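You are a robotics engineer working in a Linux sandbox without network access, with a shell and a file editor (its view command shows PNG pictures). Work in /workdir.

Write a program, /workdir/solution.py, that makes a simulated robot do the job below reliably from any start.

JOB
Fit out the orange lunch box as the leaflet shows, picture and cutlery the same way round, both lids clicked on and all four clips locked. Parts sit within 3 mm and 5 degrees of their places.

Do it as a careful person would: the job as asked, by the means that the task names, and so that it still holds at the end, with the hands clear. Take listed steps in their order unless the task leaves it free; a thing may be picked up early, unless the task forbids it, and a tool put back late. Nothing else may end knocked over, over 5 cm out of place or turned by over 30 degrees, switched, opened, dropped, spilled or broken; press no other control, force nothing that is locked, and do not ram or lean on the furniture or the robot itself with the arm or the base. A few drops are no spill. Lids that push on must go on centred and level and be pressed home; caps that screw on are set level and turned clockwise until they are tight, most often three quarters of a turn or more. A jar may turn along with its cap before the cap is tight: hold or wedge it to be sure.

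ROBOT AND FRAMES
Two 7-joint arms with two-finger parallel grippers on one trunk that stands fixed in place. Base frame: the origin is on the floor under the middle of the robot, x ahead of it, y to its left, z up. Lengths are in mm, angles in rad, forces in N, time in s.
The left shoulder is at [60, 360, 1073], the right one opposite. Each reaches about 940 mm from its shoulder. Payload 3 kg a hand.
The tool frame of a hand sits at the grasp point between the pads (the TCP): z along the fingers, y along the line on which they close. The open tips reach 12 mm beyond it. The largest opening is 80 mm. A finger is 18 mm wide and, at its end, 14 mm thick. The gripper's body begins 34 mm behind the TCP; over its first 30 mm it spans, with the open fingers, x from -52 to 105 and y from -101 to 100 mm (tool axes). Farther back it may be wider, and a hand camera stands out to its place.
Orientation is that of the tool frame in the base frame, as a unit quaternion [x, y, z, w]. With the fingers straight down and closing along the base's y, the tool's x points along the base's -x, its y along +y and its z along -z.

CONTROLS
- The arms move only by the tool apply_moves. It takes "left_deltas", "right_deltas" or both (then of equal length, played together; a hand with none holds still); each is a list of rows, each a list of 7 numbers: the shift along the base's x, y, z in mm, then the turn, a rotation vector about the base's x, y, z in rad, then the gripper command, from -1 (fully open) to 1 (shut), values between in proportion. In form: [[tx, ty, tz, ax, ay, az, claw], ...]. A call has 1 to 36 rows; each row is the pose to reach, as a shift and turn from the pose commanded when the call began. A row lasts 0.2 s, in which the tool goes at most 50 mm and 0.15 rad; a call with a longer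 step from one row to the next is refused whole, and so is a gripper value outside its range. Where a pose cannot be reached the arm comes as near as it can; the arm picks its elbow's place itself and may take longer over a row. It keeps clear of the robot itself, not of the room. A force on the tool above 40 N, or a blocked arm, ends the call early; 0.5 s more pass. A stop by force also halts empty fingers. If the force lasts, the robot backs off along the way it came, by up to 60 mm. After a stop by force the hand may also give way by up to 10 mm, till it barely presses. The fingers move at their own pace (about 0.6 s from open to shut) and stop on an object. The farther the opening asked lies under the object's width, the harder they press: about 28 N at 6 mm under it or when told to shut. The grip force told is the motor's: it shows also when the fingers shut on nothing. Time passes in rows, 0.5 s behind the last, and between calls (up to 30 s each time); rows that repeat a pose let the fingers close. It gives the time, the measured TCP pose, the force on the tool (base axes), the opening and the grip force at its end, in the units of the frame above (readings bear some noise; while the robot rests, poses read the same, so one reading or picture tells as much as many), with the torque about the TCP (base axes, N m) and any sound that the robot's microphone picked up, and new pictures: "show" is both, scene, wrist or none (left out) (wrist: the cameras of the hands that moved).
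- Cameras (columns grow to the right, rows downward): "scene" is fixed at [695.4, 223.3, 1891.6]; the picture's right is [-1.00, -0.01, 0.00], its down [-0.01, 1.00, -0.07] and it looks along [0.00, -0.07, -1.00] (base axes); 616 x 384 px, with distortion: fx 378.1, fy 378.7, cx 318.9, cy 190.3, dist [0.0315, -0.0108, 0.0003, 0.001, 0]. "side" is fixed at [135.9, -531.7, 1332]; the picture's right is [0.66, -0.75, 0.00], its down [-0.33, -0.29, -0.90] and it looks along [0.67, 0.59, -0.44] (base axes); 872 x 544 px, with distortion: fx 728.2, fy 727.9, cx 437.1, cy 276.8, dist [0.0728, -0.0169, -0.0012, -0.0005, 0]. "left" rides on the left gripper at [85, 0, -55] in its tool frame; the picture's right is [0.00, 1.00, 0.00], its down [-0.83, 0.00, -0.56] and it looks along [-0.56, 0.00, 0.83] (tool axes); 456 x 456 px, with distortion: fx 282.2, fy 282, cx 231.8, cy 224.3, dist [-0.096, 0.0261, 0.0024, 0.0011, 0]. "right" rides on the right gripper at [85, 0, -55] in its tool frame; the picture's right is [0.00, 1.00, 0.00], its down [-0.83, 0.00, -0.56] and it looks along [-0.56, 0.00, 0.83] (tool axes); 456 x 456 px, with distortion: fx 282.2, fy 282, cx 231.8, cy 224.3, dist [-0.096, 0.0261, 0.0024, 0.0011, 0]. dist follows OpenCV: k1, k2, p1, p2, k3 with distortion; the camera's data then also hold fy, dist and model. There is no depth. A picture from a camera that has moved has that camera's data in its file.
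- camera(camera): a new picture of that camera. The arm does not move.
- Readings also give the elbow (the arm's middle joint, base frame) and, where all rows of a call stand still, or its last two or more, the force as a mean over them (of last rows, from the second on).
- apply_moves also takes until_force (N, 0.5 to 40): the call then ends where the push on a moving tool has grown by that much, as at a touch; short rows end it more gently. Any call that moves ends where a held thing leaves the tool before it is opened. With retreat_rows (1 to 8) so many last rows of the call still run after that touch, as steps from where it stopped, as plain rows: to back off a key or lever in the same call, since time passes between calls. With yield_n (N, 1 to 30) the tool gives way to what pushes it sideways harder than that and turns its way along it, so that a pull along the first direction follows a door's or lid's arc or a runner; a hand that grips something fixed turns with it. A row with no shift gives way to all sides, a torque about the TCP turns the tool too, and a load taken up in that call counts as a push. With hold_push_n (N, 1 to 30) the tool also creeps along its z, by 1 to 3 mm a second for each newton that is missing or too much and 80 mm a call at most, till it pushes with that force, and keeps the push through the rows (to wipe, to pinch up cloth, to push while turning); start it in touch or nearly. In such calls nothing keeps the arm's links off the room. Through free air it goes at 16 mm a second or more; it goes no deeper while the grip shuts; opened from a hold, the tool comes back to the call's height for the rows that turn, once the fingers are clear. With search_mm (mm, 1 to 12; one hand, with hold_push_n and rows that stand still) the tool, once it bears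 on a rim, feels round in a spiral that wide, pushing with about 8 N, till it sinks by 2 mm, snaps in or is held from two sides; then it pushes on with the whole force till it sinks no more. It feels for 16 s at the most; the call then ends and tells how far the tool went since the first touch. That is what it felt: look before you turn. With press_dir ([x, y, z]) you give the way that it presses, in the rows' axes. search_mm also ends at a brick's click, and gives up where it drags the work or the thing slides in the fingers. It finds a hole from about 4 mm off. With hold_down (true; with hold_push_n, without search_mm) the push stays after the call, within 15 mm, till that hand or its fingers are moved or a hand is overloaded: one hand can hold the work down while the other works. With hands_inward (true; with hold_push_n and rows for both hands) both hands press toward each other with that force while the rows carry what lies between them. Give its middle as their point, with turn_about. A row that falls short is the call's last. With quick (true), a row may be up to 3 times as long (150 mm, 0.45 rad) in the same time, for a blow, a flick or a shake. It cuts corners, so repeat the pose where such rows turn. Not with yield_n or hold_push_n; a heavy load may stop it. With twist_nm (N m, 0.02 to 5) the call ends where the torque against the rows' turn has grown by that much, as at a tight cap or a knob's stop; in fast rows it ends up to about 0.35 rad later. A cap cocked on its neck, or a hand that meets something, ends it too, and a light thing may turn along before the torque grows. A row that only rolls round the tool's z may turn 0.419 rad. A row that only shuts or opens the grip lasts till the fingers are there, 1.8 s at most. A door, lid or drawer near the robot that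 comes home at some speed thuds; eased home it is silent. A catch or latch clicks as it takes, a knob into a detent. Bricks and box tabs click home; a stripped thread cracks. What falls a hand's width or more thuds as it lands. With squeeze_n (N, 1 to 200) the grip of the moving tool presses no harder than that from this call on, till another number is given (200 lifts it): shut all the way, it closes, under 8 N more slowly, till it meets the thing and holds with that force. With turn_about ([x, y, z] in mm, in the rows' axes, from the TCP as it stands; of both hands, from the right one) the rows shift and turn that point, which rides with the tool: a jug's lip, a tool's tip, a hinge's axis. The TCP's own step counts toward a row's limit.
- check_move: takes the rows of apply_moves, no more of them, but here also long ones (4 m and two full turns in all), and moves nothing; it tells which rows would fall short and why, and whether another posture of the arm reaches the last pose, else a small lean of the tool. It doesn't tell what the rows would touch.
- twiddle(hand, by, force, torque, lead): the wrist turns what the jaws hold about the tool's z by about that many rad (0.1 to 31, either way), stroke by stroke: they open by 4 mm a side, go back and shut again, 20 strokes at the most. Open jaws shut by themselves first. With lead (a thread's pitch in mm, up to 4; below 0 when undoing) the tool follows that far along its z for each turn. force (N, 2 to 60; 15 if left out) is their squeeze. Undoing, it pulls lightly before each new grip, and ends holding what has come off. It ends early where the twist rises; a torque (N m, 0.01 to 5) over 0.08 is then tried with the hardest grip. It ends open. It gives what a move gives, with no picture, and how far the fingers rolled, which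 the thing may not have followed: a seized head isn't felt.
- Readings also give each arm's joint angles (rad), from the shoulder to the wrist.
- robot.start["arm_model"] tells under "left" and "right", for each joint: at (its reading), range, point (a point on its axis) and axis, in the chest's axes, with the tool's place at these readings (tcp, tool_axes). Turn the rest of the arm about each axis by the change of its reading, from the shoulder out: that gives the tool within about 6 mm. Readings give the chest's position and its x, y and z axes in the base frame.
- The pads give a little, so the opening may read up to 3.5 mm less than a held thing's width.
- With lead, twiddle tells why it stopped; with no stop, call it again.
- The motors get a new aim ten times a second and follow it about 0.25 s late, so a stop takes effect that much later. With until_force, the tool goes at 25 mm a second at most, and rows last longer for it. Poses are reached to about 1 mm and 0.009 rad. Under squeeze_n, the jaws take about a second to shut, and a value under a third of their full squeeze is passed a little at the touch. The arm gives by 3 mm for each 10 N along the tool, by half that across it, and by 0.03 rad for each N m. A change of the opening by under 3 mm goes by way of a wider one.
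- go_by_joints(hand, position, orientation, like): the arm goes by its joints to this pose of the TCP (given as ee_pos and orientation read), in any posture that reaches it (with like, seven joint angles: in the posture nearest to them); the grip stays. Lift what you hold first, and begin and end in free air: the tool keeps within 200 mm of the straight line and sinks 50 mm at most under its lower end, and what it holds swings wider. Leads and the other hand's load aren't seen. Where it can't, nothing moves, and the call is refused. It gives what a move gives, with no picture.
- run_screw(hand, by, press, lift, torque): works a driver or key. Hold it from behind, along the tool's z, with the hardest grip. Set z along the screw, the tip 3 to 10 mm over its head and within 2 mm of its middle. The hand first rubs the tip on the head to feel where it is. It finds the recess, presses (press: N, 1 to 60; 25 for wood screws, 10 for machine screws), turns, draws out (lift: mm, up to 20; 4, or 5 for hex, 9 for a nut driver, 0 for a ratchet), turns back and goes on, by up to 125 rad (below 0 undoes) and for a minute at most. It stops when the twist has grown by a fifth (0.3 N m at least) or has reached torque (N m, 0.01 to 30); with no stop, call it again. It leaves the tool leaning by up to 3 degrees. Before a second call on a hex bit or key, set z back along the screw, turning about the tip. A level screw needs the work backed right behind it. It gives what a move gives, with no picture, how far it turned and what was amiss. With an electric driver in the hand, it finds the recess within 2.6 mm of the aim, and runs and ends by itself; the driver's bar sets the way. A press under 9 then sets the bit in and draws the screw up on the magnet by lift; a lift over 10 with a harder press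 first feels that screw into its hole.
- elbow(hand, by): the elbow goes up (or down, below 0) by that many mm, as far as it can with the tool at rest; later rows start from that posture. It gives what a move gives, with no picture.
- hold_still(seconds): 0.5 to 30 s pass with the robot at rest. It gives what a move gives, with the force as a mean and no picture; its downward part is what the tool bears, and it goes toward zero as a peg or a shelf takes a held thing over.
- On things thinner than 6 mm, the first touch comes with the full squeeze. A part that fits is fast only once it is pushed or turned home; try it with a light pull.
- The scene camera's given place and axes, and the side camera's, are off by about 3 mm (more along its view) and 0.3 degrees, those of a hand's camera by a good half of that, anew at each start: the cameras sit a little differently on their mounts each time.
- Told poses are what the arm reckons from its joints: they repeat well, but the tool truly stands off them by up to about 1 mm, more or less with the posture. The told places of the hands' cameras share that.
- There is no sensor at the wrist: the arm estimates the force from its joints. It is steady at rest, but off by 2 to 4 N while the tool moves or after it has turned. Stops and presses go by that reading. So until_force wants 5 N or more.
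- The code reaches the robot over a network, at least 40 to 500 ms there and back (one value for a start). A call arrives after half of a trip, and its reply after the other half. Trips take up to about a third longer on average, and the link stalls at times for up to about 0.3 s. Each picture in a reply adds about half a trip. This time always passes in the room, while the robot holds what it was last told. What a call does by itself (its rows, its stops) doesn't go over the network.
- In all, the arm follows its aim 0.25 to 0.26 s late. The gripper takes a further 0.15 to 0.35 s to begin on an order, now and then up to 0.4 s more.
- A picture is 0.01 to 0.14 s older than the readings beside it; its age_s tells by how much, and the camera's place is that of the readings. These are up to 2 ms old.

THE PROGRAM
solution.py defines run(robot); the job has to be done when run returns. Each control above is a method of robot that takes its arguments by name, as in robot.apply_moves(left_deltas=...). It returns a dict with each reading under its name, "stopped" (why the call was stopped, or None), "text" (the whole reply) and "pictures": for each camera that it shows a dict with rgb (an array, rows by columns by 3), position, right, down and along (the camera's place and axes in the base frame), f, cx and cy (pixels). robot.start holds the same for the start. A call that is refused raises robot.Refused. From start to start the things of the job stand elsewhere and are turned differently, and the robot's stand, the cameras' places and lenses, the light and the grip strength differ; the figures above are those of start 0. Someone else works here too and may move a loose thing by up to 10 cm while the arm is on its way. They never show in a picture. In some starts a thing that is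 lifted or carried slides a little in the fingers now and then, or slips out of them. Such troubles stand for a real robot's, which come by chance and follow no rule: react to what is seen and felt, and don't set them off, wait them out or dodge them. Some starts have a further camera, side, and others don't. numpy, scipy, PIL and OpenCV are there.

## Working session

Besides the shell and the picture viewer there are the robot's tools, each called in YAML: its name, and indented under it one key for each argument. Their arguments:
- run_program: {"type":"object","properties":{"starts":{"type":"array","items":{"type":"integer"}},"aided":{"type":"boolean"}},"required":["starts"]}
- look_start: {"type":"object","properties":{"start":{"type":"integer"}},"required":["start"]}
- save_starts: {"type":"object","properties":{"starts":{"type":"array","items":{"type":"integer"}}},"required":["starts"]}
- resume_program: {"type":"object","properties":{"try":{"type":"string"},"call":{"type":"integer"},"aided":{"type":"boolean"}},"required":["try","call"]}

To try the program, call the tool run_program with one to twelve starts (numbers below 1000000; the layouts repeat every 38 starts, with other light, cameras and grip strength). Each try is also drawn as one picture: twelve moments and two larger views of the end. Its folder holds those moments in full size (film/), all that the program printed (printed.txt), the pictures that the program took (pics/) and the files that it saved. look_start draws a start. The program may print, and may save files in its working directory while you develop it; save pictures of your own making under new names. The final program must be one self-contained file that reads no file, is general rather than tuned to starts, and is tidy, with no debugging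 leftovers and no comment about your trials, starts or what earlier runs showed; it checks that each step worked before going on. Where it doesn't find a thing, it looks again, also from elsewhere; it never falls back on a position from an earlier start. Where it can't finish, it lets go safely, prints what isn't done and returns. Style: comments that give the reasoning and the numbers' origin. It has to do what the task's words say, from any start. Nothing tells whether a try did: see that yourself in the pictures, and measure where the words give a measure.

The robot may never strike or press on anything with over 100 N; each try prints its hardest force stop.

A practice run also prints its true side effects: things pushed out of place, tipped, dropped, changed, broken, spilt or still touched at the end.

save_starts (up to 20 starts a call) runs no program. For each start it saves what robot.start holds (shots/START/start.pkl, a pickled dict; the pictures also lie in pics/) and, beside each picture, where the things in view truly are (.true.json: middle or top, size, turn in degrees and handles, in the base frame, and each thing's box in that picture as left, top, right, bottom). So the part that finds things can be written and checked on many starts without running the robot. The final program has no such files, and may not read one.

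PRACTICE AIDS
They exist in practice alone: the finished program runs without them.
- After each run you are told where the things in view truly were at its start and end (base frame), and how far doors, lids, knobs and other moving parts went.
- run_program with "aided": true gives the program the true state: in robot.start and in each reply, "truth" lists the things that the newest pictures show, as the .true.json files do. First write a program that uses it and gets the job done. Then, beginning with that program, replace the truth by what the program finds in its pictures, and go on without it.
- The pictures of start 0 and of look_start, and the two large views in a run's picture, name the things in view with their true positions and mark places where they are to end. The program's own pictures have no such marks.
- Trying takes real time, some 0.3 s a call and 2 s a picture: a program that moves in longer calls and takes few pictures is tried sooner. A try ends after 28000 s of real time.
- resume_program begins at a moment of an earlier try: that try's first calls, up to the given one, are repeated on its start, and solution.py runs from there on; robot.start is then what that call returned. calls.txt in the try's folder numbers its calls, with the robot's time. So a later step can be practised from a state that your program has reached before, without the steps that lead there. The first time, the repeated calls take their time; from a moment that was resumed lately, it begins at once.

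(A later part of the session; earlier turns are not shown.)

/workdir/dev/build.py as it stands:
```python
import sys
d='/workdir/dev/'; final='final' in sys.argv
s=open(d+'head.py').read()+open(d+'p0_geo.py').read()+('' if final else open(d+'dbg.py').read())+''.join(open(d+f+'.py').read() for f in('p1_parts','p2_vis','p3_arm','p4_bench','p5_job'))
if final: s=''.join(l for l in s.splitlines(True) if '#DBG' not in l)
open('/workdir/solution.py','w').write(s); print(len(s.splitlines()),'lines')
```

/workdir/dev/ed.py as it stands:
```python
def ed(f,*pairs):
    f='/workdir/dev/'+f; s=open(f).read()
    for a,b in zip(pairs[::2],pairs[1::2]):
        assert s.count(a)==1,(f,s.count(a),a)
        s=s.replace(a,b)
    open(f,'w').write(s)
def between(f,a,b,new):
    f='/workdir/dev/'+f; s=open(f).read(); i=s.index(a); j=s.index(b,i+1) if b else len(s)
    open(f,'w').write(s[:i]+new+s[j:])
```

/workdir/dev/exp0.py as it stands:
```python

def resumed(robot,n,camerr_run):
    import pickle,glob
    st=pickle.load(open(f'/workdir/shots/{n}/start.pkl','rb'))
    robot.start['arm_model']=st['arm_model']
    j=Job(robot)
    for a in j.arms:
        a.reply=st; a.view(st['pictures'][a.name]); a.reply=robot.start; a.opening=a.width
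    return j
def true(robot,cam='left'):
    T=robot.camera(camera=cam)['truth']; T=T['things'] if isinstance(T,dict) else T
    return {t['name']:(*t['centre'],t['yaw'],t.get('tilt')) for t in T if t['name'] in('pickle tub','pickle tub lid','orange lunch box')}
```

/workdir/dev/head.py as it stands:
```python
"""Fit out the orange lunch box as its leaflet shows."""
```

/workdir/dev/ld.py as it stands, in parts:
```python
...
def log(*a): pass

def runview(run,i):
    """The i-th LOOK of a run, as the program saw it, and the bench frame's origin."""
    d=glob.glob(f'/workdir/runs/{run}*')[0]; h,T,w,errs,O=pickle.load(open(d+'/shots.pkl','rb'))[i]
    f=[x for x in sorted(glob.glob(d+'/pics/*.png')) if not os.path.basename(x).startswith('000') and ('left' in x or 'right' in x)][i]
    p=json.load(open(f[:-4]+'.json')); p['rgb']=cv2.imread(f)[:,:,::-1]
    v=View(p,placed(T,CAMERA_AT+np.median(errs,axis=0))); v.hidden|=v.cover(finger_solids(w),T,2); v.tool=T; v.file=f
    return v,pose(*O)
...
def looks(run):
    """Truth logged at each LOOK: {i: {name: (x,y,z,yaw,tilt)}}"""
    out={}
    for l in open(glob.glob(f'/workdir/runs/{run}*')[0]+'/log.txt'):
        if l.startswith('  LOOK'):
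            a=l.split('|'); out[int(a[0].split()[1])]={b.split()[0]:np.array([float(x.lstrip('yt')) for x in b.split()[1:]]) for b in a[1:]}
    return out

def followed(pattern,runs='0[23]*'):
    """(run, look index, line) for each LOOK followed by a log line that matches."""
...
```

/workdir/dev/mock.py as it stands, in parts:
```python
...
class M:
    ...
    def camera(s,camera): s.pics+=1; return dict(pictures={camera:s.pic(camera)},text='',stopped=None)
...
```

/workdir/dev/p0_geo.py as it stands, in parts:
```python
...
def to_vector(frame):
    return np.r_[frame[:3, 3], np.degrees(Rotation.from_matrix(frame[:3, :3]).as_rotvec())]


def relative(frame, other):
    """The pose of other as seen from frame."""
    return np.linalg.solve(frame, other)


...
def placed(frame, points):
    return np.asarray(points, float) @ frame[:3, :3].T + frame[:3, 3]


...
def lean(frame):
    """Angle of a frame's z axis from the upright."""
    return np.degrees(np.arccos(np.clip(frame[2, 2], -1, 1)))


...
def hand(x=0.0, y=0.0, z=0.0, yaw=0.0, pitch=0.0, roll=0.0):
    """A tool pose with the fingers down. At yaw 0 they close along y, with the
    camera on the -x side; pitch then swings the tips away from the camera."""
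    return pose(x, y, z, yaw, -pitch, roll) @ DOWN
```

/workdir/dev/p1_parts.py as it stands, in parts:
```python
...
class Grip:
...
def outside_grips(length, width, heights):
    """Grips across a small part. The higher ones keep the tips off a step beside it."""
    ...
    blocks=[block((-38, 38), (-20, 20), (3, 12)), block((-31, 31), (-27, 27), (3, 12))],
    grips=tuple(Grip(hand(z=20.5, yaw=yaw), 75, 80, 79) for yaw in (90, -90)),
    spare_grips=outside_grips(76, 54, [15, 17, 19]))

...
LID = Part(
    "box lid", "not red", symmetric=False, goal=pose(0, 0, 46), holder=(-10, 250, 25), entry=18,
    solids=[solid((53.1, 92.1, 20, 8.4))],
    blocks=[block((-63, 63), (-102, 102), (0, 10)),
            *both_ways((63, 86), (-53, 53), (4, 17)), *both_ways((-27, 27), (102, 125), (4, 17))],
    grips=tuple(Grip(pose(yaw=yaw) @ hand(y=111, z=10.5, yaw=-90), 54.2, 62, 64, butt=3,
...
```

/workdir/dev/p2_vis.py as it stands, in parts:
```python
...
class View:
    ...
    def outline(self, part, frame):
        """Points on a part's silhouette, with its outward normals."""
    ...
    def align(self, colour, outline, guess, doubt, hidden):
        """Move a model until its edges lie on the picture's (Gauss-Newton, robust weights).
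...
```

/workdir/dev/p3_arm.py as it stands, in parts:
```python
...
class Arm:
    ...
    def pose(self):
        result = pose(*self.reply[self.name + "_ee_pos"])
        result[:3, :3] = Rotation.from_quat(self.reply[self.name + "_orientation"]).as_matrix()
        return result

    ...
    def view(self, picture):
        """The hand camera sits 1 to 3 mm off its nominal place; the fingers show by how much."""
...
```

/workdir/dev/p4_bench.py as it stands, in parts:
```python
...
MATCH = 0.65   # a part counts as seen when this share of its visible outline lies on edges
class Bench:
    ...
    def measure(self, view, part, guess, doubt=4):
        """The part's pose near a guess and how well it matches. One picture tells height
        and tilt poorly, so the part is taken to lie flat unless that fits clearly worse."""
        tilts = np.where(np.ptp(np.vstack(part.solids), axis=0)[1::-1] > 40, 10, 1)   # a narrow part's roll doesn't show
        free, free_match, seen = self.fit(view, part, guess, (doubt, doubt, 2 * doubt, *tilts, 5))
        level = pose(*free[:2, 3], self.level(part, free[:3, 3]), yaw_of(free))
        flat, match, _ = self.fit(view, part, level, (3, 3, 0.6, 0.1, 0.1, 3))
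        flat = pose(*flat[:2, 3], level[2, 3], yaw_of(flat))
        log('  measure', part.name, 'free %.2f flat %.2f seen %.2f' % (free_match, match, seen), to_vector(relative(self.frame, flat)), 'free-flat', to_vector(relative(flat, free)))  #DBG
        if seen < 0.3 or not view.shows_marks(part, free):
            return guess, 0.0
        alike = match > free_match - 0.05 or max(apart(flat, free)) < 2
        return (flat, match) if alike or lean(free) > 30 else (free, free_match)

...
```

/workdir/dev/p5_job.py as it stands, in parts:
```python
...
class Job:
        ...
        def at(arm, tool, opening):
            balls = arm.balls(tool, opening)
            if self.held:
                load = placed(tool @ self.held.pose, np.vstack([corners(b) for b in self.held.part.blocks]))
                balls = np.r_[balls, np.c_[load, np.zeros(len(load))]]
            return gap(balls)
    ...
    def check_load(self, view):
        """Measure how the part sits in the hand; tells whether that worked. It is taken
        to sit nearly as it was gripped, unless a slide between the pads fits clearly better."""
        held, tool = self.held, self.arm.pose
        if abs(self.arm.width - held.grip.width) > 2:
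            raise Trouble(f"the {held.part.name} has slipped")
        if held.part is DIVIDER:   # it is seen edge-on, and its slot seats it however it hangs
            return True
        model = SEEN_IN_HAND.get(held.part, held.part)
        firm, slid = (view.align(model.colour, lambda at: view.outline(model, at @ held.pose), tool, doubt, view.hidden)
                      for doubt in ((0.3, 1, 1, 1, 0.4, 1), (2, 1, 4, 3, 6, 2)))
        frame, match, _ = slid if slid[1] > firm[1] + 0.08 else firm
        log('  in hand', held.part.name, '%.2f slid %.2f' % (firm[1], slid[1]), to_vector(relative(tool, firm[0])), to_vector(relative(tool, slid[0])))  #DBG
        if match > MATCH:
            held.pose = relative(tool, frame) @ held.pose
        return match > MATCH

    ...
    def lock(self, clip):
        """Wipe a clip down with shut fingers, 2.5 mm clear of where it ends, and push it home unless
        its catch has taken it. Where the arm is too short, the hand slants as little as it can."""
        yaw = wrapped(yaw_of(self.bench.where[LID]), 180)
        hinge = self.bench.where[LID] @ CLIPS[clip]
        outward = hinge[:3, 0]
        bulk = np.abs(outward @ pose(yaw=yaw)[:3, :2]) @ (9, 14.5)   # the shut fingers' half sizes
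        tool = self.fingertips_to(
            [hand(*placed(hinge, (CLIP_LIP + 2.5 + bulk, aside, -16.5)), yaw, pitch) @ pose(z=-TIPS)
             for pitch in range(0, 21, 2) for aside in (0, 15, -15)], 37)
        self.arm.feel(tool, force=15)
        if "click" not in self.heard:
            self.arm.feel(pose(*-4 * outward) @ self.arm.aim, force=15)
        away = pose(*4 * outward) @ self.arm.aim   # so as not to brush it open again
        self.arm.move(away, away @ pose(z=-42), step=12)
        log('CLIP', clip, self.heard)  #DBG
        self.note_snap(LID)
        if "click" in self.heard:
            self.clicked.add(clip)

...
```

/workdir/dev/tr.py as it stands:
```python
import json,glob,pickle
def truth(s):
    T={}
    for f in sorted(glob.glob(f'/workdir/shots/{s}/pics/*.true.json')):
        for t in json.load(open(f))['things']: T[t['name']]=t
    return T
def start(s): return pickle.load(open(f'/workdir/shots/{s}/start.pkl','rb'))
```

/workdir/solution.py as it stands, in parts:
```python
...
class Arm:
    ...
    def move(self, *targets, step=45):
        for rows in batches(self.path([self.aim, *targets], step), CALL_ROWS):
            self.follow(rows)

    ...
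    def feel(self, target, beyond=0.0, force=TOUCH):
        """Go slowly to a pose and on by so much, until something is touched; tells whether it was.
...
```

```bash
cd /workdir/dev; python3 - <<'E'
from ed import *
ed('p1_parts.py','''    grips=tuple(Grip(hand(z=20.5, yaw=yaw), 75, 80, 79) for yaw in (90, -90)),
    spare_grips=outside_grips(76, 54, [15, 17, 19]))''','''    grips=tuple(Grip(hand(z=20.5, yaw=yaw), 75, 80, 79, cost=4) for yaw in (90, -90)),
    spare_grips=outside_grips(76, 54, [15, 17, 19]), marks=(("yellow", (0, 0, 11.5)),))''')
ed('p4_bench.py','''        return (flat, match) if alike or lean(free) > 30 else (free, free_match)''',
'''        strayed = match > 0.8 and lean(free) > 20   # so much tilt would have spoilt the flat fit
        return (flat, match) if alike or strayed else (free, free_match)''')
between('p5_job.py','        firm, slid = (view.align(','        if match > MATCH:\n            held.pose','''
        def fit(guess, doubt):
            return view.align(model.colour, lambda at: view.outline(model, at @ held.pose), guess, doubt, view.hidden)

        firm = fit(tool, (0.3, 1, 1, 1, 0.4, 1))
        slid = max((fit(tool @ pose(pitch=pitch), (2, 1, 4, 3, 4, 2)) for pitch in (0, 4, -4, 9, -9, 18, -18)),
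                   key=lambda result: round(result[1], 2))
        frame, match, _ = slid if slid[1] > firm[1] + 0.08 else firm
        log('  in hand', held.part.name, '%.2f slid %.2f' % (firm[1], slid[1]), to_vector(relative(tool, firm[0])), to_vector(relative(tool, slid[0])))  #DBG
''')
E
cat > t.py <<'E'
from ld import *
for run,i,l in followed('in hand box lid','03*'):
    v,B=runview(run,i); hang=LID.grips[0].hang; out=[]
    for pitch in (0,4,-4,9,-9,18,-18):
        F,m,s=v.align(LID.colour,lambda at:v.outline(LID,at@hang),v.tool@pose(pitch=pitch),(2,1,4,3,4,2),v.hidden); out.append((round(m,2),pitch,F))
    m,p,F=max(out,key=lambda r:r[0]); P=F@hang
    print(run,i,l[15:30],m,p,to_vector(relative(v.tool,F)).round(1),placed(P,[0,0,5]).round(1),round(lean(P),1),looks(run)[i].get('lid'))
E
python3 t.py
```

```text
032_start44 20  0.95 slid 0.96 0.96 0 [-0.4 -0.1 -0.3  0.1 -1.   0.2] [683.7 134.4 892.9] 1.1 [683. 135. 893.   0.   1.]
032_start46 19  0.93 slid 0.93 0.93 0 [-0.5 -0.  -0.3 -0.3  1.1  0.6] [633.7 184.3 888.1] 1.2 [634. 184. 888.  -2.   1.]
032_start48 23  0.90 slid 0.91 0.91 0 [-0.  -0.  -0.4 -0.3 -0.9  0.2] [683.  134.4 892. ] 1.0 [683. 134. 893.   1.   1.]
032_start50 26  0.84 slid 0.84 0.84 0 [-0.3  0.  -0.9 -0.1  0.5 -0.2] [732.6 181.8 889.6] 0.6 [733. 182. 889.   1.   1.]
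032_start51 22  0.99 slid 0.99 0.99 0 [-0.4 -0.3 -0.5 -0.3  1.6  0.3] [733.5 186.3 886.9] 1.8 [734. 186. 887.   0.   2.]
035_start52 22  0.99 slid 1.00 1.0 0 [-0.7 -0.  -0.6 -0.1  1.3  0.2] [684.5  84.6 887.5] 1.4 [685.  85. 888.   1.   1.]
035_start53 26  1.00 slid 1.00 1.0 0 [-0.5 -0.2 -0.4 -0.2  0.2  0.2] [784.1 185.1 889.9] 0.3 [785. 185. 891.   0.   0.]
035_start54 21  0.56 slid 0.54 0.99 4 [-2.3 -0.1 -0.4  0.1  7.5 -0.2] [684.3 134.1 876.6] 7.4 [685. 135. 877.   0.   7.]
035_start54 22  0.54 slid 0.53 0.99 4 [-2.5 -0.1 -0.6  0.2  9.4 -0.2] [624.9 -60.6 828.1] 9.6 [625. -59. 828.  90.  10.]
035_start54 25  0.80 slid 1.00 1.0 0 [-1.9 -0.1 -0.9 -0.2  3.4 -0.7] [685.1 133.1 884.6] 3.6 [686. 134. 885.   0.   4.]
035_start55 27  1.00 slid 1.00 1.0 0 [-0.1 -0.1 -0.  -0.3 -1.3  0. ] [785.4 134.8 892.1] 1.2 [785. 135. 892.   0.   1.]
035_start56 26  0.82 slid 0.82 0.82 0 [-0.8 -0.3 -0.2 -0.2  1.6 -0.2] [783.6 184.7 888.5] 1.7 [784. 185. 889.   0.   2.]
```

```bash
cd /workdir/dev; python3 - <<'E'
from ed import *
ed('p5_job.py','slid if slid[1] > firm[1] + 0.08 else firm','slid if slid[1] > firm[1] + 0.08 or held.part is LID else firm')
E
for s in 035_start52 035_start53 035_start55 035_start56 032_start44 032_start48; do echo == $s; ./lg $s | sed -n '/STEP near/,/STEP right/p' | grep -E "^ [0-9.]* [lr] \[[-0-9.]* [-0-9.]* [3-6][0-9]\b|measure" | cut -c1-200; done
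```

```text
== 035_start52
 358.3 l [-81.9 -1.6 48.7] e-19 yaw 0.7 [-0.1 -0.1] err [0.3 -0.1 -0.3] F -2.3 3.2 1.1 w 0.0 29.4
 360.2 l [-78.5 -1.4 48.7] e-19 yaw 0.7 [-0.1 -0.] err [-0.3 0.1 -0.3] F -3.2 -0.4 -0.2 w 0.0 29.6 heard: pop, click
 measure box lid free 1.00 flat 0.99 seen 1.00 [0.2 -0.7 46. 0 0 0.9] free-flat [0.1 0 0.3 0 -0.4 0.]
 370.9 l [82.4 0.4 48.9] e-18 yaw 0.8 [0 0.1] err [0.2 0.1 -0.1] F -0.2 1.0 -0.5 w 0.0 29.7 heard: click
 measure box lid free 0.99 flat 0.99 seen 1.00 [-0.4 -1.7 46. 0 0 0.9] free-flat [0 0 0.4 0 -0.1 0.]
== 035_start53
 372.7 l [-82. 1.4 48.8] e-3 yaw -0.6 [-0.1 -0.1] err [-0.1 0.2 -0.2] F 0.1 0.7 0.4 w 0.0 27.1
 374.3 l [-77.5 1.5 49.2] e-2 yaw -0.6 [-0.1 0.] err [0.4 0.3 0.2] F -2.9 -0.3 -0.7 w 0.0 27.3 heard: pop, click
 measure box lid free 1.00 flat 0.99 seen 1.00 [0.6 0.7 46. 0 0 -0.4] free-flat [0 0 0.5 0 -0.2 0.]
 382.4 l [79.7 0.2 48.8] e-3 yaw -0.5 [0 -11.9] err [-0.4 0.3 0.1] F -1.1 -0.9 -0.1 w 0.0 27.2 heard: click
 measure box lid free 1.00 flat 0.99 seen 1.00 [0.5 0.6 46. 0 0 -0.4] free-flat [0 0 -0.6 0 0.2 -0.]
== 035_start55
 423.6 l [-81.3 -1.9 48.4] e-23 yaw 0.3 [0 0.1] err [-0.1 0.5 -0.6] F -0.2 -0.6 1.0 w 0.0 20.3
 425.4 l [-77.6 -2.3 48.6] e-23 yaw 0.3 [0 0.1] err [-0.4 0.1 -0.4] F -1.3 0.4 -0.4 w 0.0 20.8 heard: pop, click
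 measure box lid free 1.00 flat 0.98 seen 1.00 [1.2 -1.9 46. 0 0 0.4] free-flat [0.1 0 0.4 0 -0.5 -0.]
 434.2 l [80.3 13.7 48.8] e-17 yaw 0.2 [0.3 -15.7] err [0.5 0.1 0.3] F -0.1 -0.3 0.6 w 0.0 20.8 heard: click
 measure box lid free 1.00 flat 1.00 seen 1.00 [1. -2.3 46. 0 0 0.4] free-flat [0 0 -0.3 -0.1 -0.1 -0.]
== 035_start56
 442.8 l [-83.4 0 49.2] e-23 yaw -0.1 [-0.1 -0.1] err [-0.3 0.4 0.2] F 0.4 -1.6 0.9 w 0.0 22.7 heard: click
 measure box lid free 1.00 flat 0.99 seen 1.00 [-0.3 -0.5 46. 0 0 -0.1] free-flat [0 -0.1 0.7 0.1 -0.2 0.]
 452.5 l [79. -1.2 48.4] e-13 yaw -0.1 [0 -11.9] err [-0.2 -0.4 -0.3] F -0.7 0.8 0.0 w 0.0 32.5 heard: click
 measure box lid free 0.99 flat 0.99 seen 1.00 [-0.9 -1.1 46. 0 0 -0.2] free-flat [-0.1 -0.1 0.1 0.2 0.3 0.]
== 032_start44
 272.1 l [-83.6 -2.5 48.9] e-1 yaw -0.3 [0 0.1] err [-0.3 -0.3 -0.1] F 2.1 -0.6 1.8 w 0.0 19.1 heard: click
 measure box lid free 1.00 flat 0.99 seen 1.00 [-0.8 -2. 46. 0 0 -0.] free-flat [0 0 0.7 0 -0.2 -0.]
 280.7 l [81. -1.7 49.3] e-2 yaw -0.1 [0.1 -0.1] err [-0.1 0.3 0.3] F 0.8 -3.1 2.3 w 0.0 18.6
 282.5 l [77.5 -2.1 49.6] e-2 yaw -0.1 [0.1 -0.2] err [0.4 -0.1 0.6] F 1.2 0.3 -1.3 w 0.0 19.0 heard: click
 measure box lid free 1.00 flat 0.99 seen 1.00 [-1.8 -1.9 46. 0 0 0.] free-flat [0 0 0 0 0.2 -0.]
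== 032_start48
 291.8 l [-81.7 -1.3 48.8] e0 yaw 1.0 [0 0.2] err [-0.2 -0.4 -0.2] F -2.3 -0.4 -1.2 w 0.0 26.7
 293.5 l [-78.4 -1.2 48.8] e0 yaw 1.0 [0 0.2] err [-0.8 -0.2 -0.1] F 0.6 0.6 -0.4 w 0.0 26.4
 measure box lid free 1.00 flat 1.00 seen 1.00 [0.9 0.5 46. 0 0 0.9] free-flat [0 0 0.5 0 -0.1 0.]
 302.4 l [-80.7 -1.2 49.1] e0 yaw 0.6 [-0.1 0.1] err [0.4 -0.5 0.1] F -0.5 2.3 0.8 w 0.0 23.1
 304.1 l [-77.7 -0.6 49.2] e1 yaw 0.6 [-0.1 0.1] err [-0.7 0.1 0.2] F -1.6 -1.8 -0.4 w 0.0 23.2 heard: pop, click
 measure box lid free 1.00 flat 0.99 seen 1.00 [1.1 0.1 46. 0 0 0.9] free-flat [0 0 0.1 0 -0.3 0.]
 312.4 l [83.3 1.5 49.1] e-1 yaw 1.0 [-0.1 -0.2] err [0.2 0.3 0.1] F -1.8 -1.8 1.3 w 0.0 22.5 heard: click
 measure box lid free 1.00 flat 1.00 seen 1.00 [0.4 0.3 46. 0 0 0.9] free-flat [0 0 -0.4 0 0.2 -0.]
```

```bash
cd /workdir/dev; ./lg 035_start52 | sed -n '/STEP near/,/STEP far/p' | cut -c1-150 | head -8; grep -E " 34[5-9]\.| 35[0-9]\." ../runs/035_start52/calls.txt
cat > exp.py <<'E'
def run(robot):
    j=resumed(robot,14,''); a=j.arm; a.opening=0; ORIGIN[:]=(685,85,769); B=pose(685,85,769)
    x=-80.0
    a.move(B@hand(x,-1.5,86,.7))
    for z in (70,64,61,58,55,52,49,46,43):
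        j.heard.clear(); a.feel(B@hand(x,-1.5,z,.7),force=15); 
        T=robot.camera(camera='scene')['truth']; T=T['things'] if isinstance(T,dict) else T
        print(z,j.heard,a.reply['left_ft_force'],[(t['name'][-14:],t['centre'],t.get('tilt'),t.get('angle',t.get('turned_to'))) for t in T if t['name'] in('balloon lunch box lid','orange lunch box near side clip')])
    print([t for t in T if 'orange' in t['name']][:2])
    a.move(B@hand(x-4,-1.5,45,.7),B@hand(x-4,-1.5,90,.7),step=12); print(j.heard)
E
python3 build.py; cat exp0.py exp.py >> ../solution.py
```

```text
STEP near clip
 354.0 l [-82.4 -1.5 86.] e-18 yaw 0.7 [-0.1 -0.1] err [-0.2 0 0.] F 10.6 -3.1 -8.3 w 0.0 29.4
 358.3 l [-81.9 -1.6 48.7] e-19 yaw 0.7 [-0.1 -0.1] err [0.3 -0.1 -0.3] F -2.3 3.2 1.1 w 0.0 29.4
 360.2 l [-78.5 -1.4 48.7] e-19 yaw 0.7 [-0.1 -0.] err [-0.3 0.1 -0.3] F -3.2 -0.4 -0.2 w 0.0 29.6 heard: pop, click
 362.1 l [-82.7 -2.1 90.5] e-17 yaw 0.7 [-0.1 -0.1] err [-0.5 -0.6 -0.5] F -3.3 -0.1 -0.1 w 0.0 29.4 heard: snap
CLIP near clip ['pop', 'click', 'snap']
 363.8 l [-0.2 -0.2 159.3] e-21 yaw -0.1 [-0.1 0.] err [0 0.4 -0.7] F -2.7 -0.2 -0.5 w 79.8 0.0
 LOOK 24 | div 686 67 794 y1 t0 | tub 686 31 788 y181 t0 | spoon 704 121 792 y1 t0 | fork 665 121 791 y1 t0 | tlid 686 31 807 y180 t0 | lid 685 84 821
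187 345.9 s apply_moves
188 348.1 s apply_moves
189 350.2 s apply_moves
190 351.3 s apply_moves
191 351.7 s camera
192 354.0 s apply_moves
193 358.3 s apply_moves
1312 lines
```

resume_program:
  try: "035_start52"
  call: 192
  aided: true

```text
start 52: the program ran to its end; ended at 381 s after 20 calls; force stops 0; side effects: none; picture: runs/036_start52/film.png
truly, at the start (base frame, mm): lunch box divider middle [680.0, -75.0, 791.0], turned -90.0 degrees; pickle tub middle [716.0, -182.0, 785.0], turned 100.0 degrees; small spoon middle [647.0, -200.0, 784.0], turned -90.0 degrees; small fork middle [605.0, -200.0, 783.0], turned -90.0 degrees; pickle tub lid middle [674.0, -303.0, 773.0], turned 67.0 degrees; balloon lunch box lid middle [675.0, 335.0, 799.0], turned -90.0 degrees; orange lunch box right end clip middle [675.0, 222.0, 805.0], turned to 110.0 degrees (shut 0.0, open 110.0); orange lunch box middle [685.0, 85.0, 794.0], turned -90.0 degrees; lunch box leaflet middle [879.0, 99.0, 893.0], turned -90.0 degrees; lunch box work board middle [665.0, 85.0, 779.0], turned -90.0 degrees; orange lunch box far side clip middle [750.0, 335.0, 805.0], turned to 110.0 degrees (shut 0.0, open 110.0); orange lunch box near side clip middle [600.0, 335.0, 805.0], turned to 110.0 degrees (shut 0.0, open 110.0); purple lunch box near side clip middle [636.0, -633.0, 932.0], turned to -0.0 degrees (shut 0.0, open 110.0); purple lunch box lid middle [700.0, -630.0, 941.0], turned -87.0 degrees; purple lunch box middle [700.0, -630.0, 915.0], turned -87.0 degrees; orange lunch box left end clip middle [675.0, 448.0, 805.0], turned to 110.0 degrees (shut 0.0, open 110.0)
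truly, at the end (base frame, mm): lunch box divider middle [686.0, 67.0, 794.0], turned -89.0 degrees; pickle tub middle [685.0, 31.0, 788.0], turned 91.0 degrees; small spoon middle [704.0, 121.0, 792.0], turned -89.0 degrees; small fork middle [665.0, 121.0, 791.0], turned -89.0 degrees; pickle tub lid middle [686.0, 31.0, 807.0], turned 90.0 degrees; balloon lunch box lid middle [685.0, 84.0, 821.0], turned -89.0 degrees; orange lunch box near side clip middle [619.0, 83.0, 811.0], turned to 0.2 degrees (shut 0.0, open 110.0); orange lunch box middle [685.0, 85.0, 794.0], turned -89.0 degrees; lunch box work board middle [665.0, 85.0, 779.0], turned -90.0 degrees; orange lunch box left end clip middle [683.0, 198.0, 826.0], turned to 106.8 degrees (shut 0.0, open 110.0); orange lunch box right end clip middle [687.0, -29.0, 827.0], turned to 109.8 degrees (shut 0.0, open 110.0); orange lunch box far side clip middle [760.0, 86.0, 827.0], turned to 109.8 degrees (shut 0.0, open 110.0); lunch box leaflet middle [879.0, 99.0, 893.0], turned -90.0 degrees; purple lunch box near side clip middle [636.0, -633.0, 932.0], turned to -0.0 degrees (shut 0.0, open 110.0); purple lunch box lid middle [700.0, -630.0, 941.0], turned -87.0 degrees; purple lunch box middle [700.0, -630.0, 915.0], turned -87.0 degrees
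truly, parts that move: orange lunch box right end clip turns from 0 (shut) to 110 (open) degrees: 110 at the start, 109.8 to 110 on the way, 109.8 at the end; orange lunch box far side clip turns from 0 (shut) to 110 (open) degrees: 110 at the start, 109.8 to 110 on the way, 109.8 at the end; orange lunch box near side clip turns from 0 (shut) to 110 (open) degrees: 110 at the start, 0.2 to 110 on the way, 0.2 at the end; purple lunch box near side clip turns from 0 (shut) to 110 (open) degrees: -0 at the start, -0 to -0 on the way, -0 at the end; orange lunch box left end clip turns from 0 (shut) to 110 (open) degrees: 110 at the start, 105.5 to 110 on the way, 106.8 at the end; right bench cupboard door turns from 0 (shut) to 108 (open) degrees: 0 at the start, 0 to 0 on the way, 0 at the end
70 [] [0.4, 0.8, 0.8] [(' lunch box lid', [685.0, 84.0, 821.0], 0, None), ('near side clip', [609.0, 83.0, 823.0], None, None)]
64 [] [-1.3, -0.4, 2.0] [(' lunch box lid', [685.0, 84.0, 821.0], 0, None), ('near side clip', [611.0, 83.0, 816.0], None, None)]
61 [] [0.3, 1.0, 2.2] [(' lunch box lid', [685.0, 84.0, 821.0], 0, None), ('near side clip', [614.0, 83.0, 814.0], None, None)]
58 [] [-1.5, 0.4, -0.7] [(' lunch box lid', [685.0, 84.0, 821.0], 0, None), ('near side clip', [616.0, 83.0, 813.0], None, None)]
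55 ['click'] [-1.9, 0.4, -1.6] [(' lunch box lid', [685.0, 84.0, 821.0], 0, None), ('near side clip', [619.0, 83.0, 811.0], None, None)]
52 [] [-1.0, -1.4, 1.8] [(' lunch box lid', [685.0, 84.0, 821.0], 0, None), ('near side clip', [619.0, 83.0, 811.0], None, None)]
49 [] [1.2, 0.5, -0.5] [(' lunch box lid', [685.0, 84.0, 821.0], 0, None), ('near side clip', [619.0, 83.0, 811.0], None, None)]
46 [] [-1.0, 0.0, 1.8] [(' lunch box lid', [685.0, 84.0, 821.0], 0, None), ('near side clip', [619.0, 83.0, 811.0], None, None)]
43 [] [1.9, -0.4, -0.2] [(' lunch box lid', [685.0, 84.0, 821.0], 0, None), ('near side clip', [619.0, 83.0, 811.0], None, None)]
[{'name': 'orange lunch box near side clip', 'centre': [619.0, 83.0, 811.0], 'handles': [[616.0, 83.0, 804.0]], 'moves': 'turns', 'axis': [-0.02, 1.0, 0.0], 'pivot': [620.0, 83.0, 822.0], 'now': 0.2, 'shut_open': [0.0, 110.0]}, {'name': 'orange lunch box', 'centre': [685.0, 85.0, 794.0], 'size': [203.0, 125.0, 50.0], 'yaw': -89.0, 'tilt': 0, 'foot_top_z': [769.0, 819.0]}]
[]
```

```bash
cd /workdir/dev; python3 - <<'E'
from ed import *
ed('p5_job.py','with shut fingers, 2.5 mm clear','with shut fingers, 0.7 mm clear','CLIP_LIP + 2.5 + bulk','CLIP_LIP + 0.7 + bulk')
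E
python3 build.py; python3 mock.py 8
```

```text
1312 linesTraceback (most recent call last):
  File "/workdir/dev/mock.py", line 96, in <module>
    t=time.time(); m=M(n); run(m); print(n,m.report(),'%.0f s'%(time.time()-t))
                     ~^^^
  File "/workdir/dev/mock.py", line 23, in __init__
    s.start=dict(s.s,pictures={c:s.pic(c) for c in s.s['pictures']})
                                 ~~~~~^^^
  File "/workdir/dev/mock.py", line 44, in pic
    for col,pt in part.marks: fill(ring(12,12,12,0)+pt,F,dict(red=(200,30,25),green=(40,130,40))[col])
                                                         ~~~~~~~~~~~~~~~~~~~~~~~~~~~~~~~~~~~~~~~^^^^^
KeyError: 'yellow'
```

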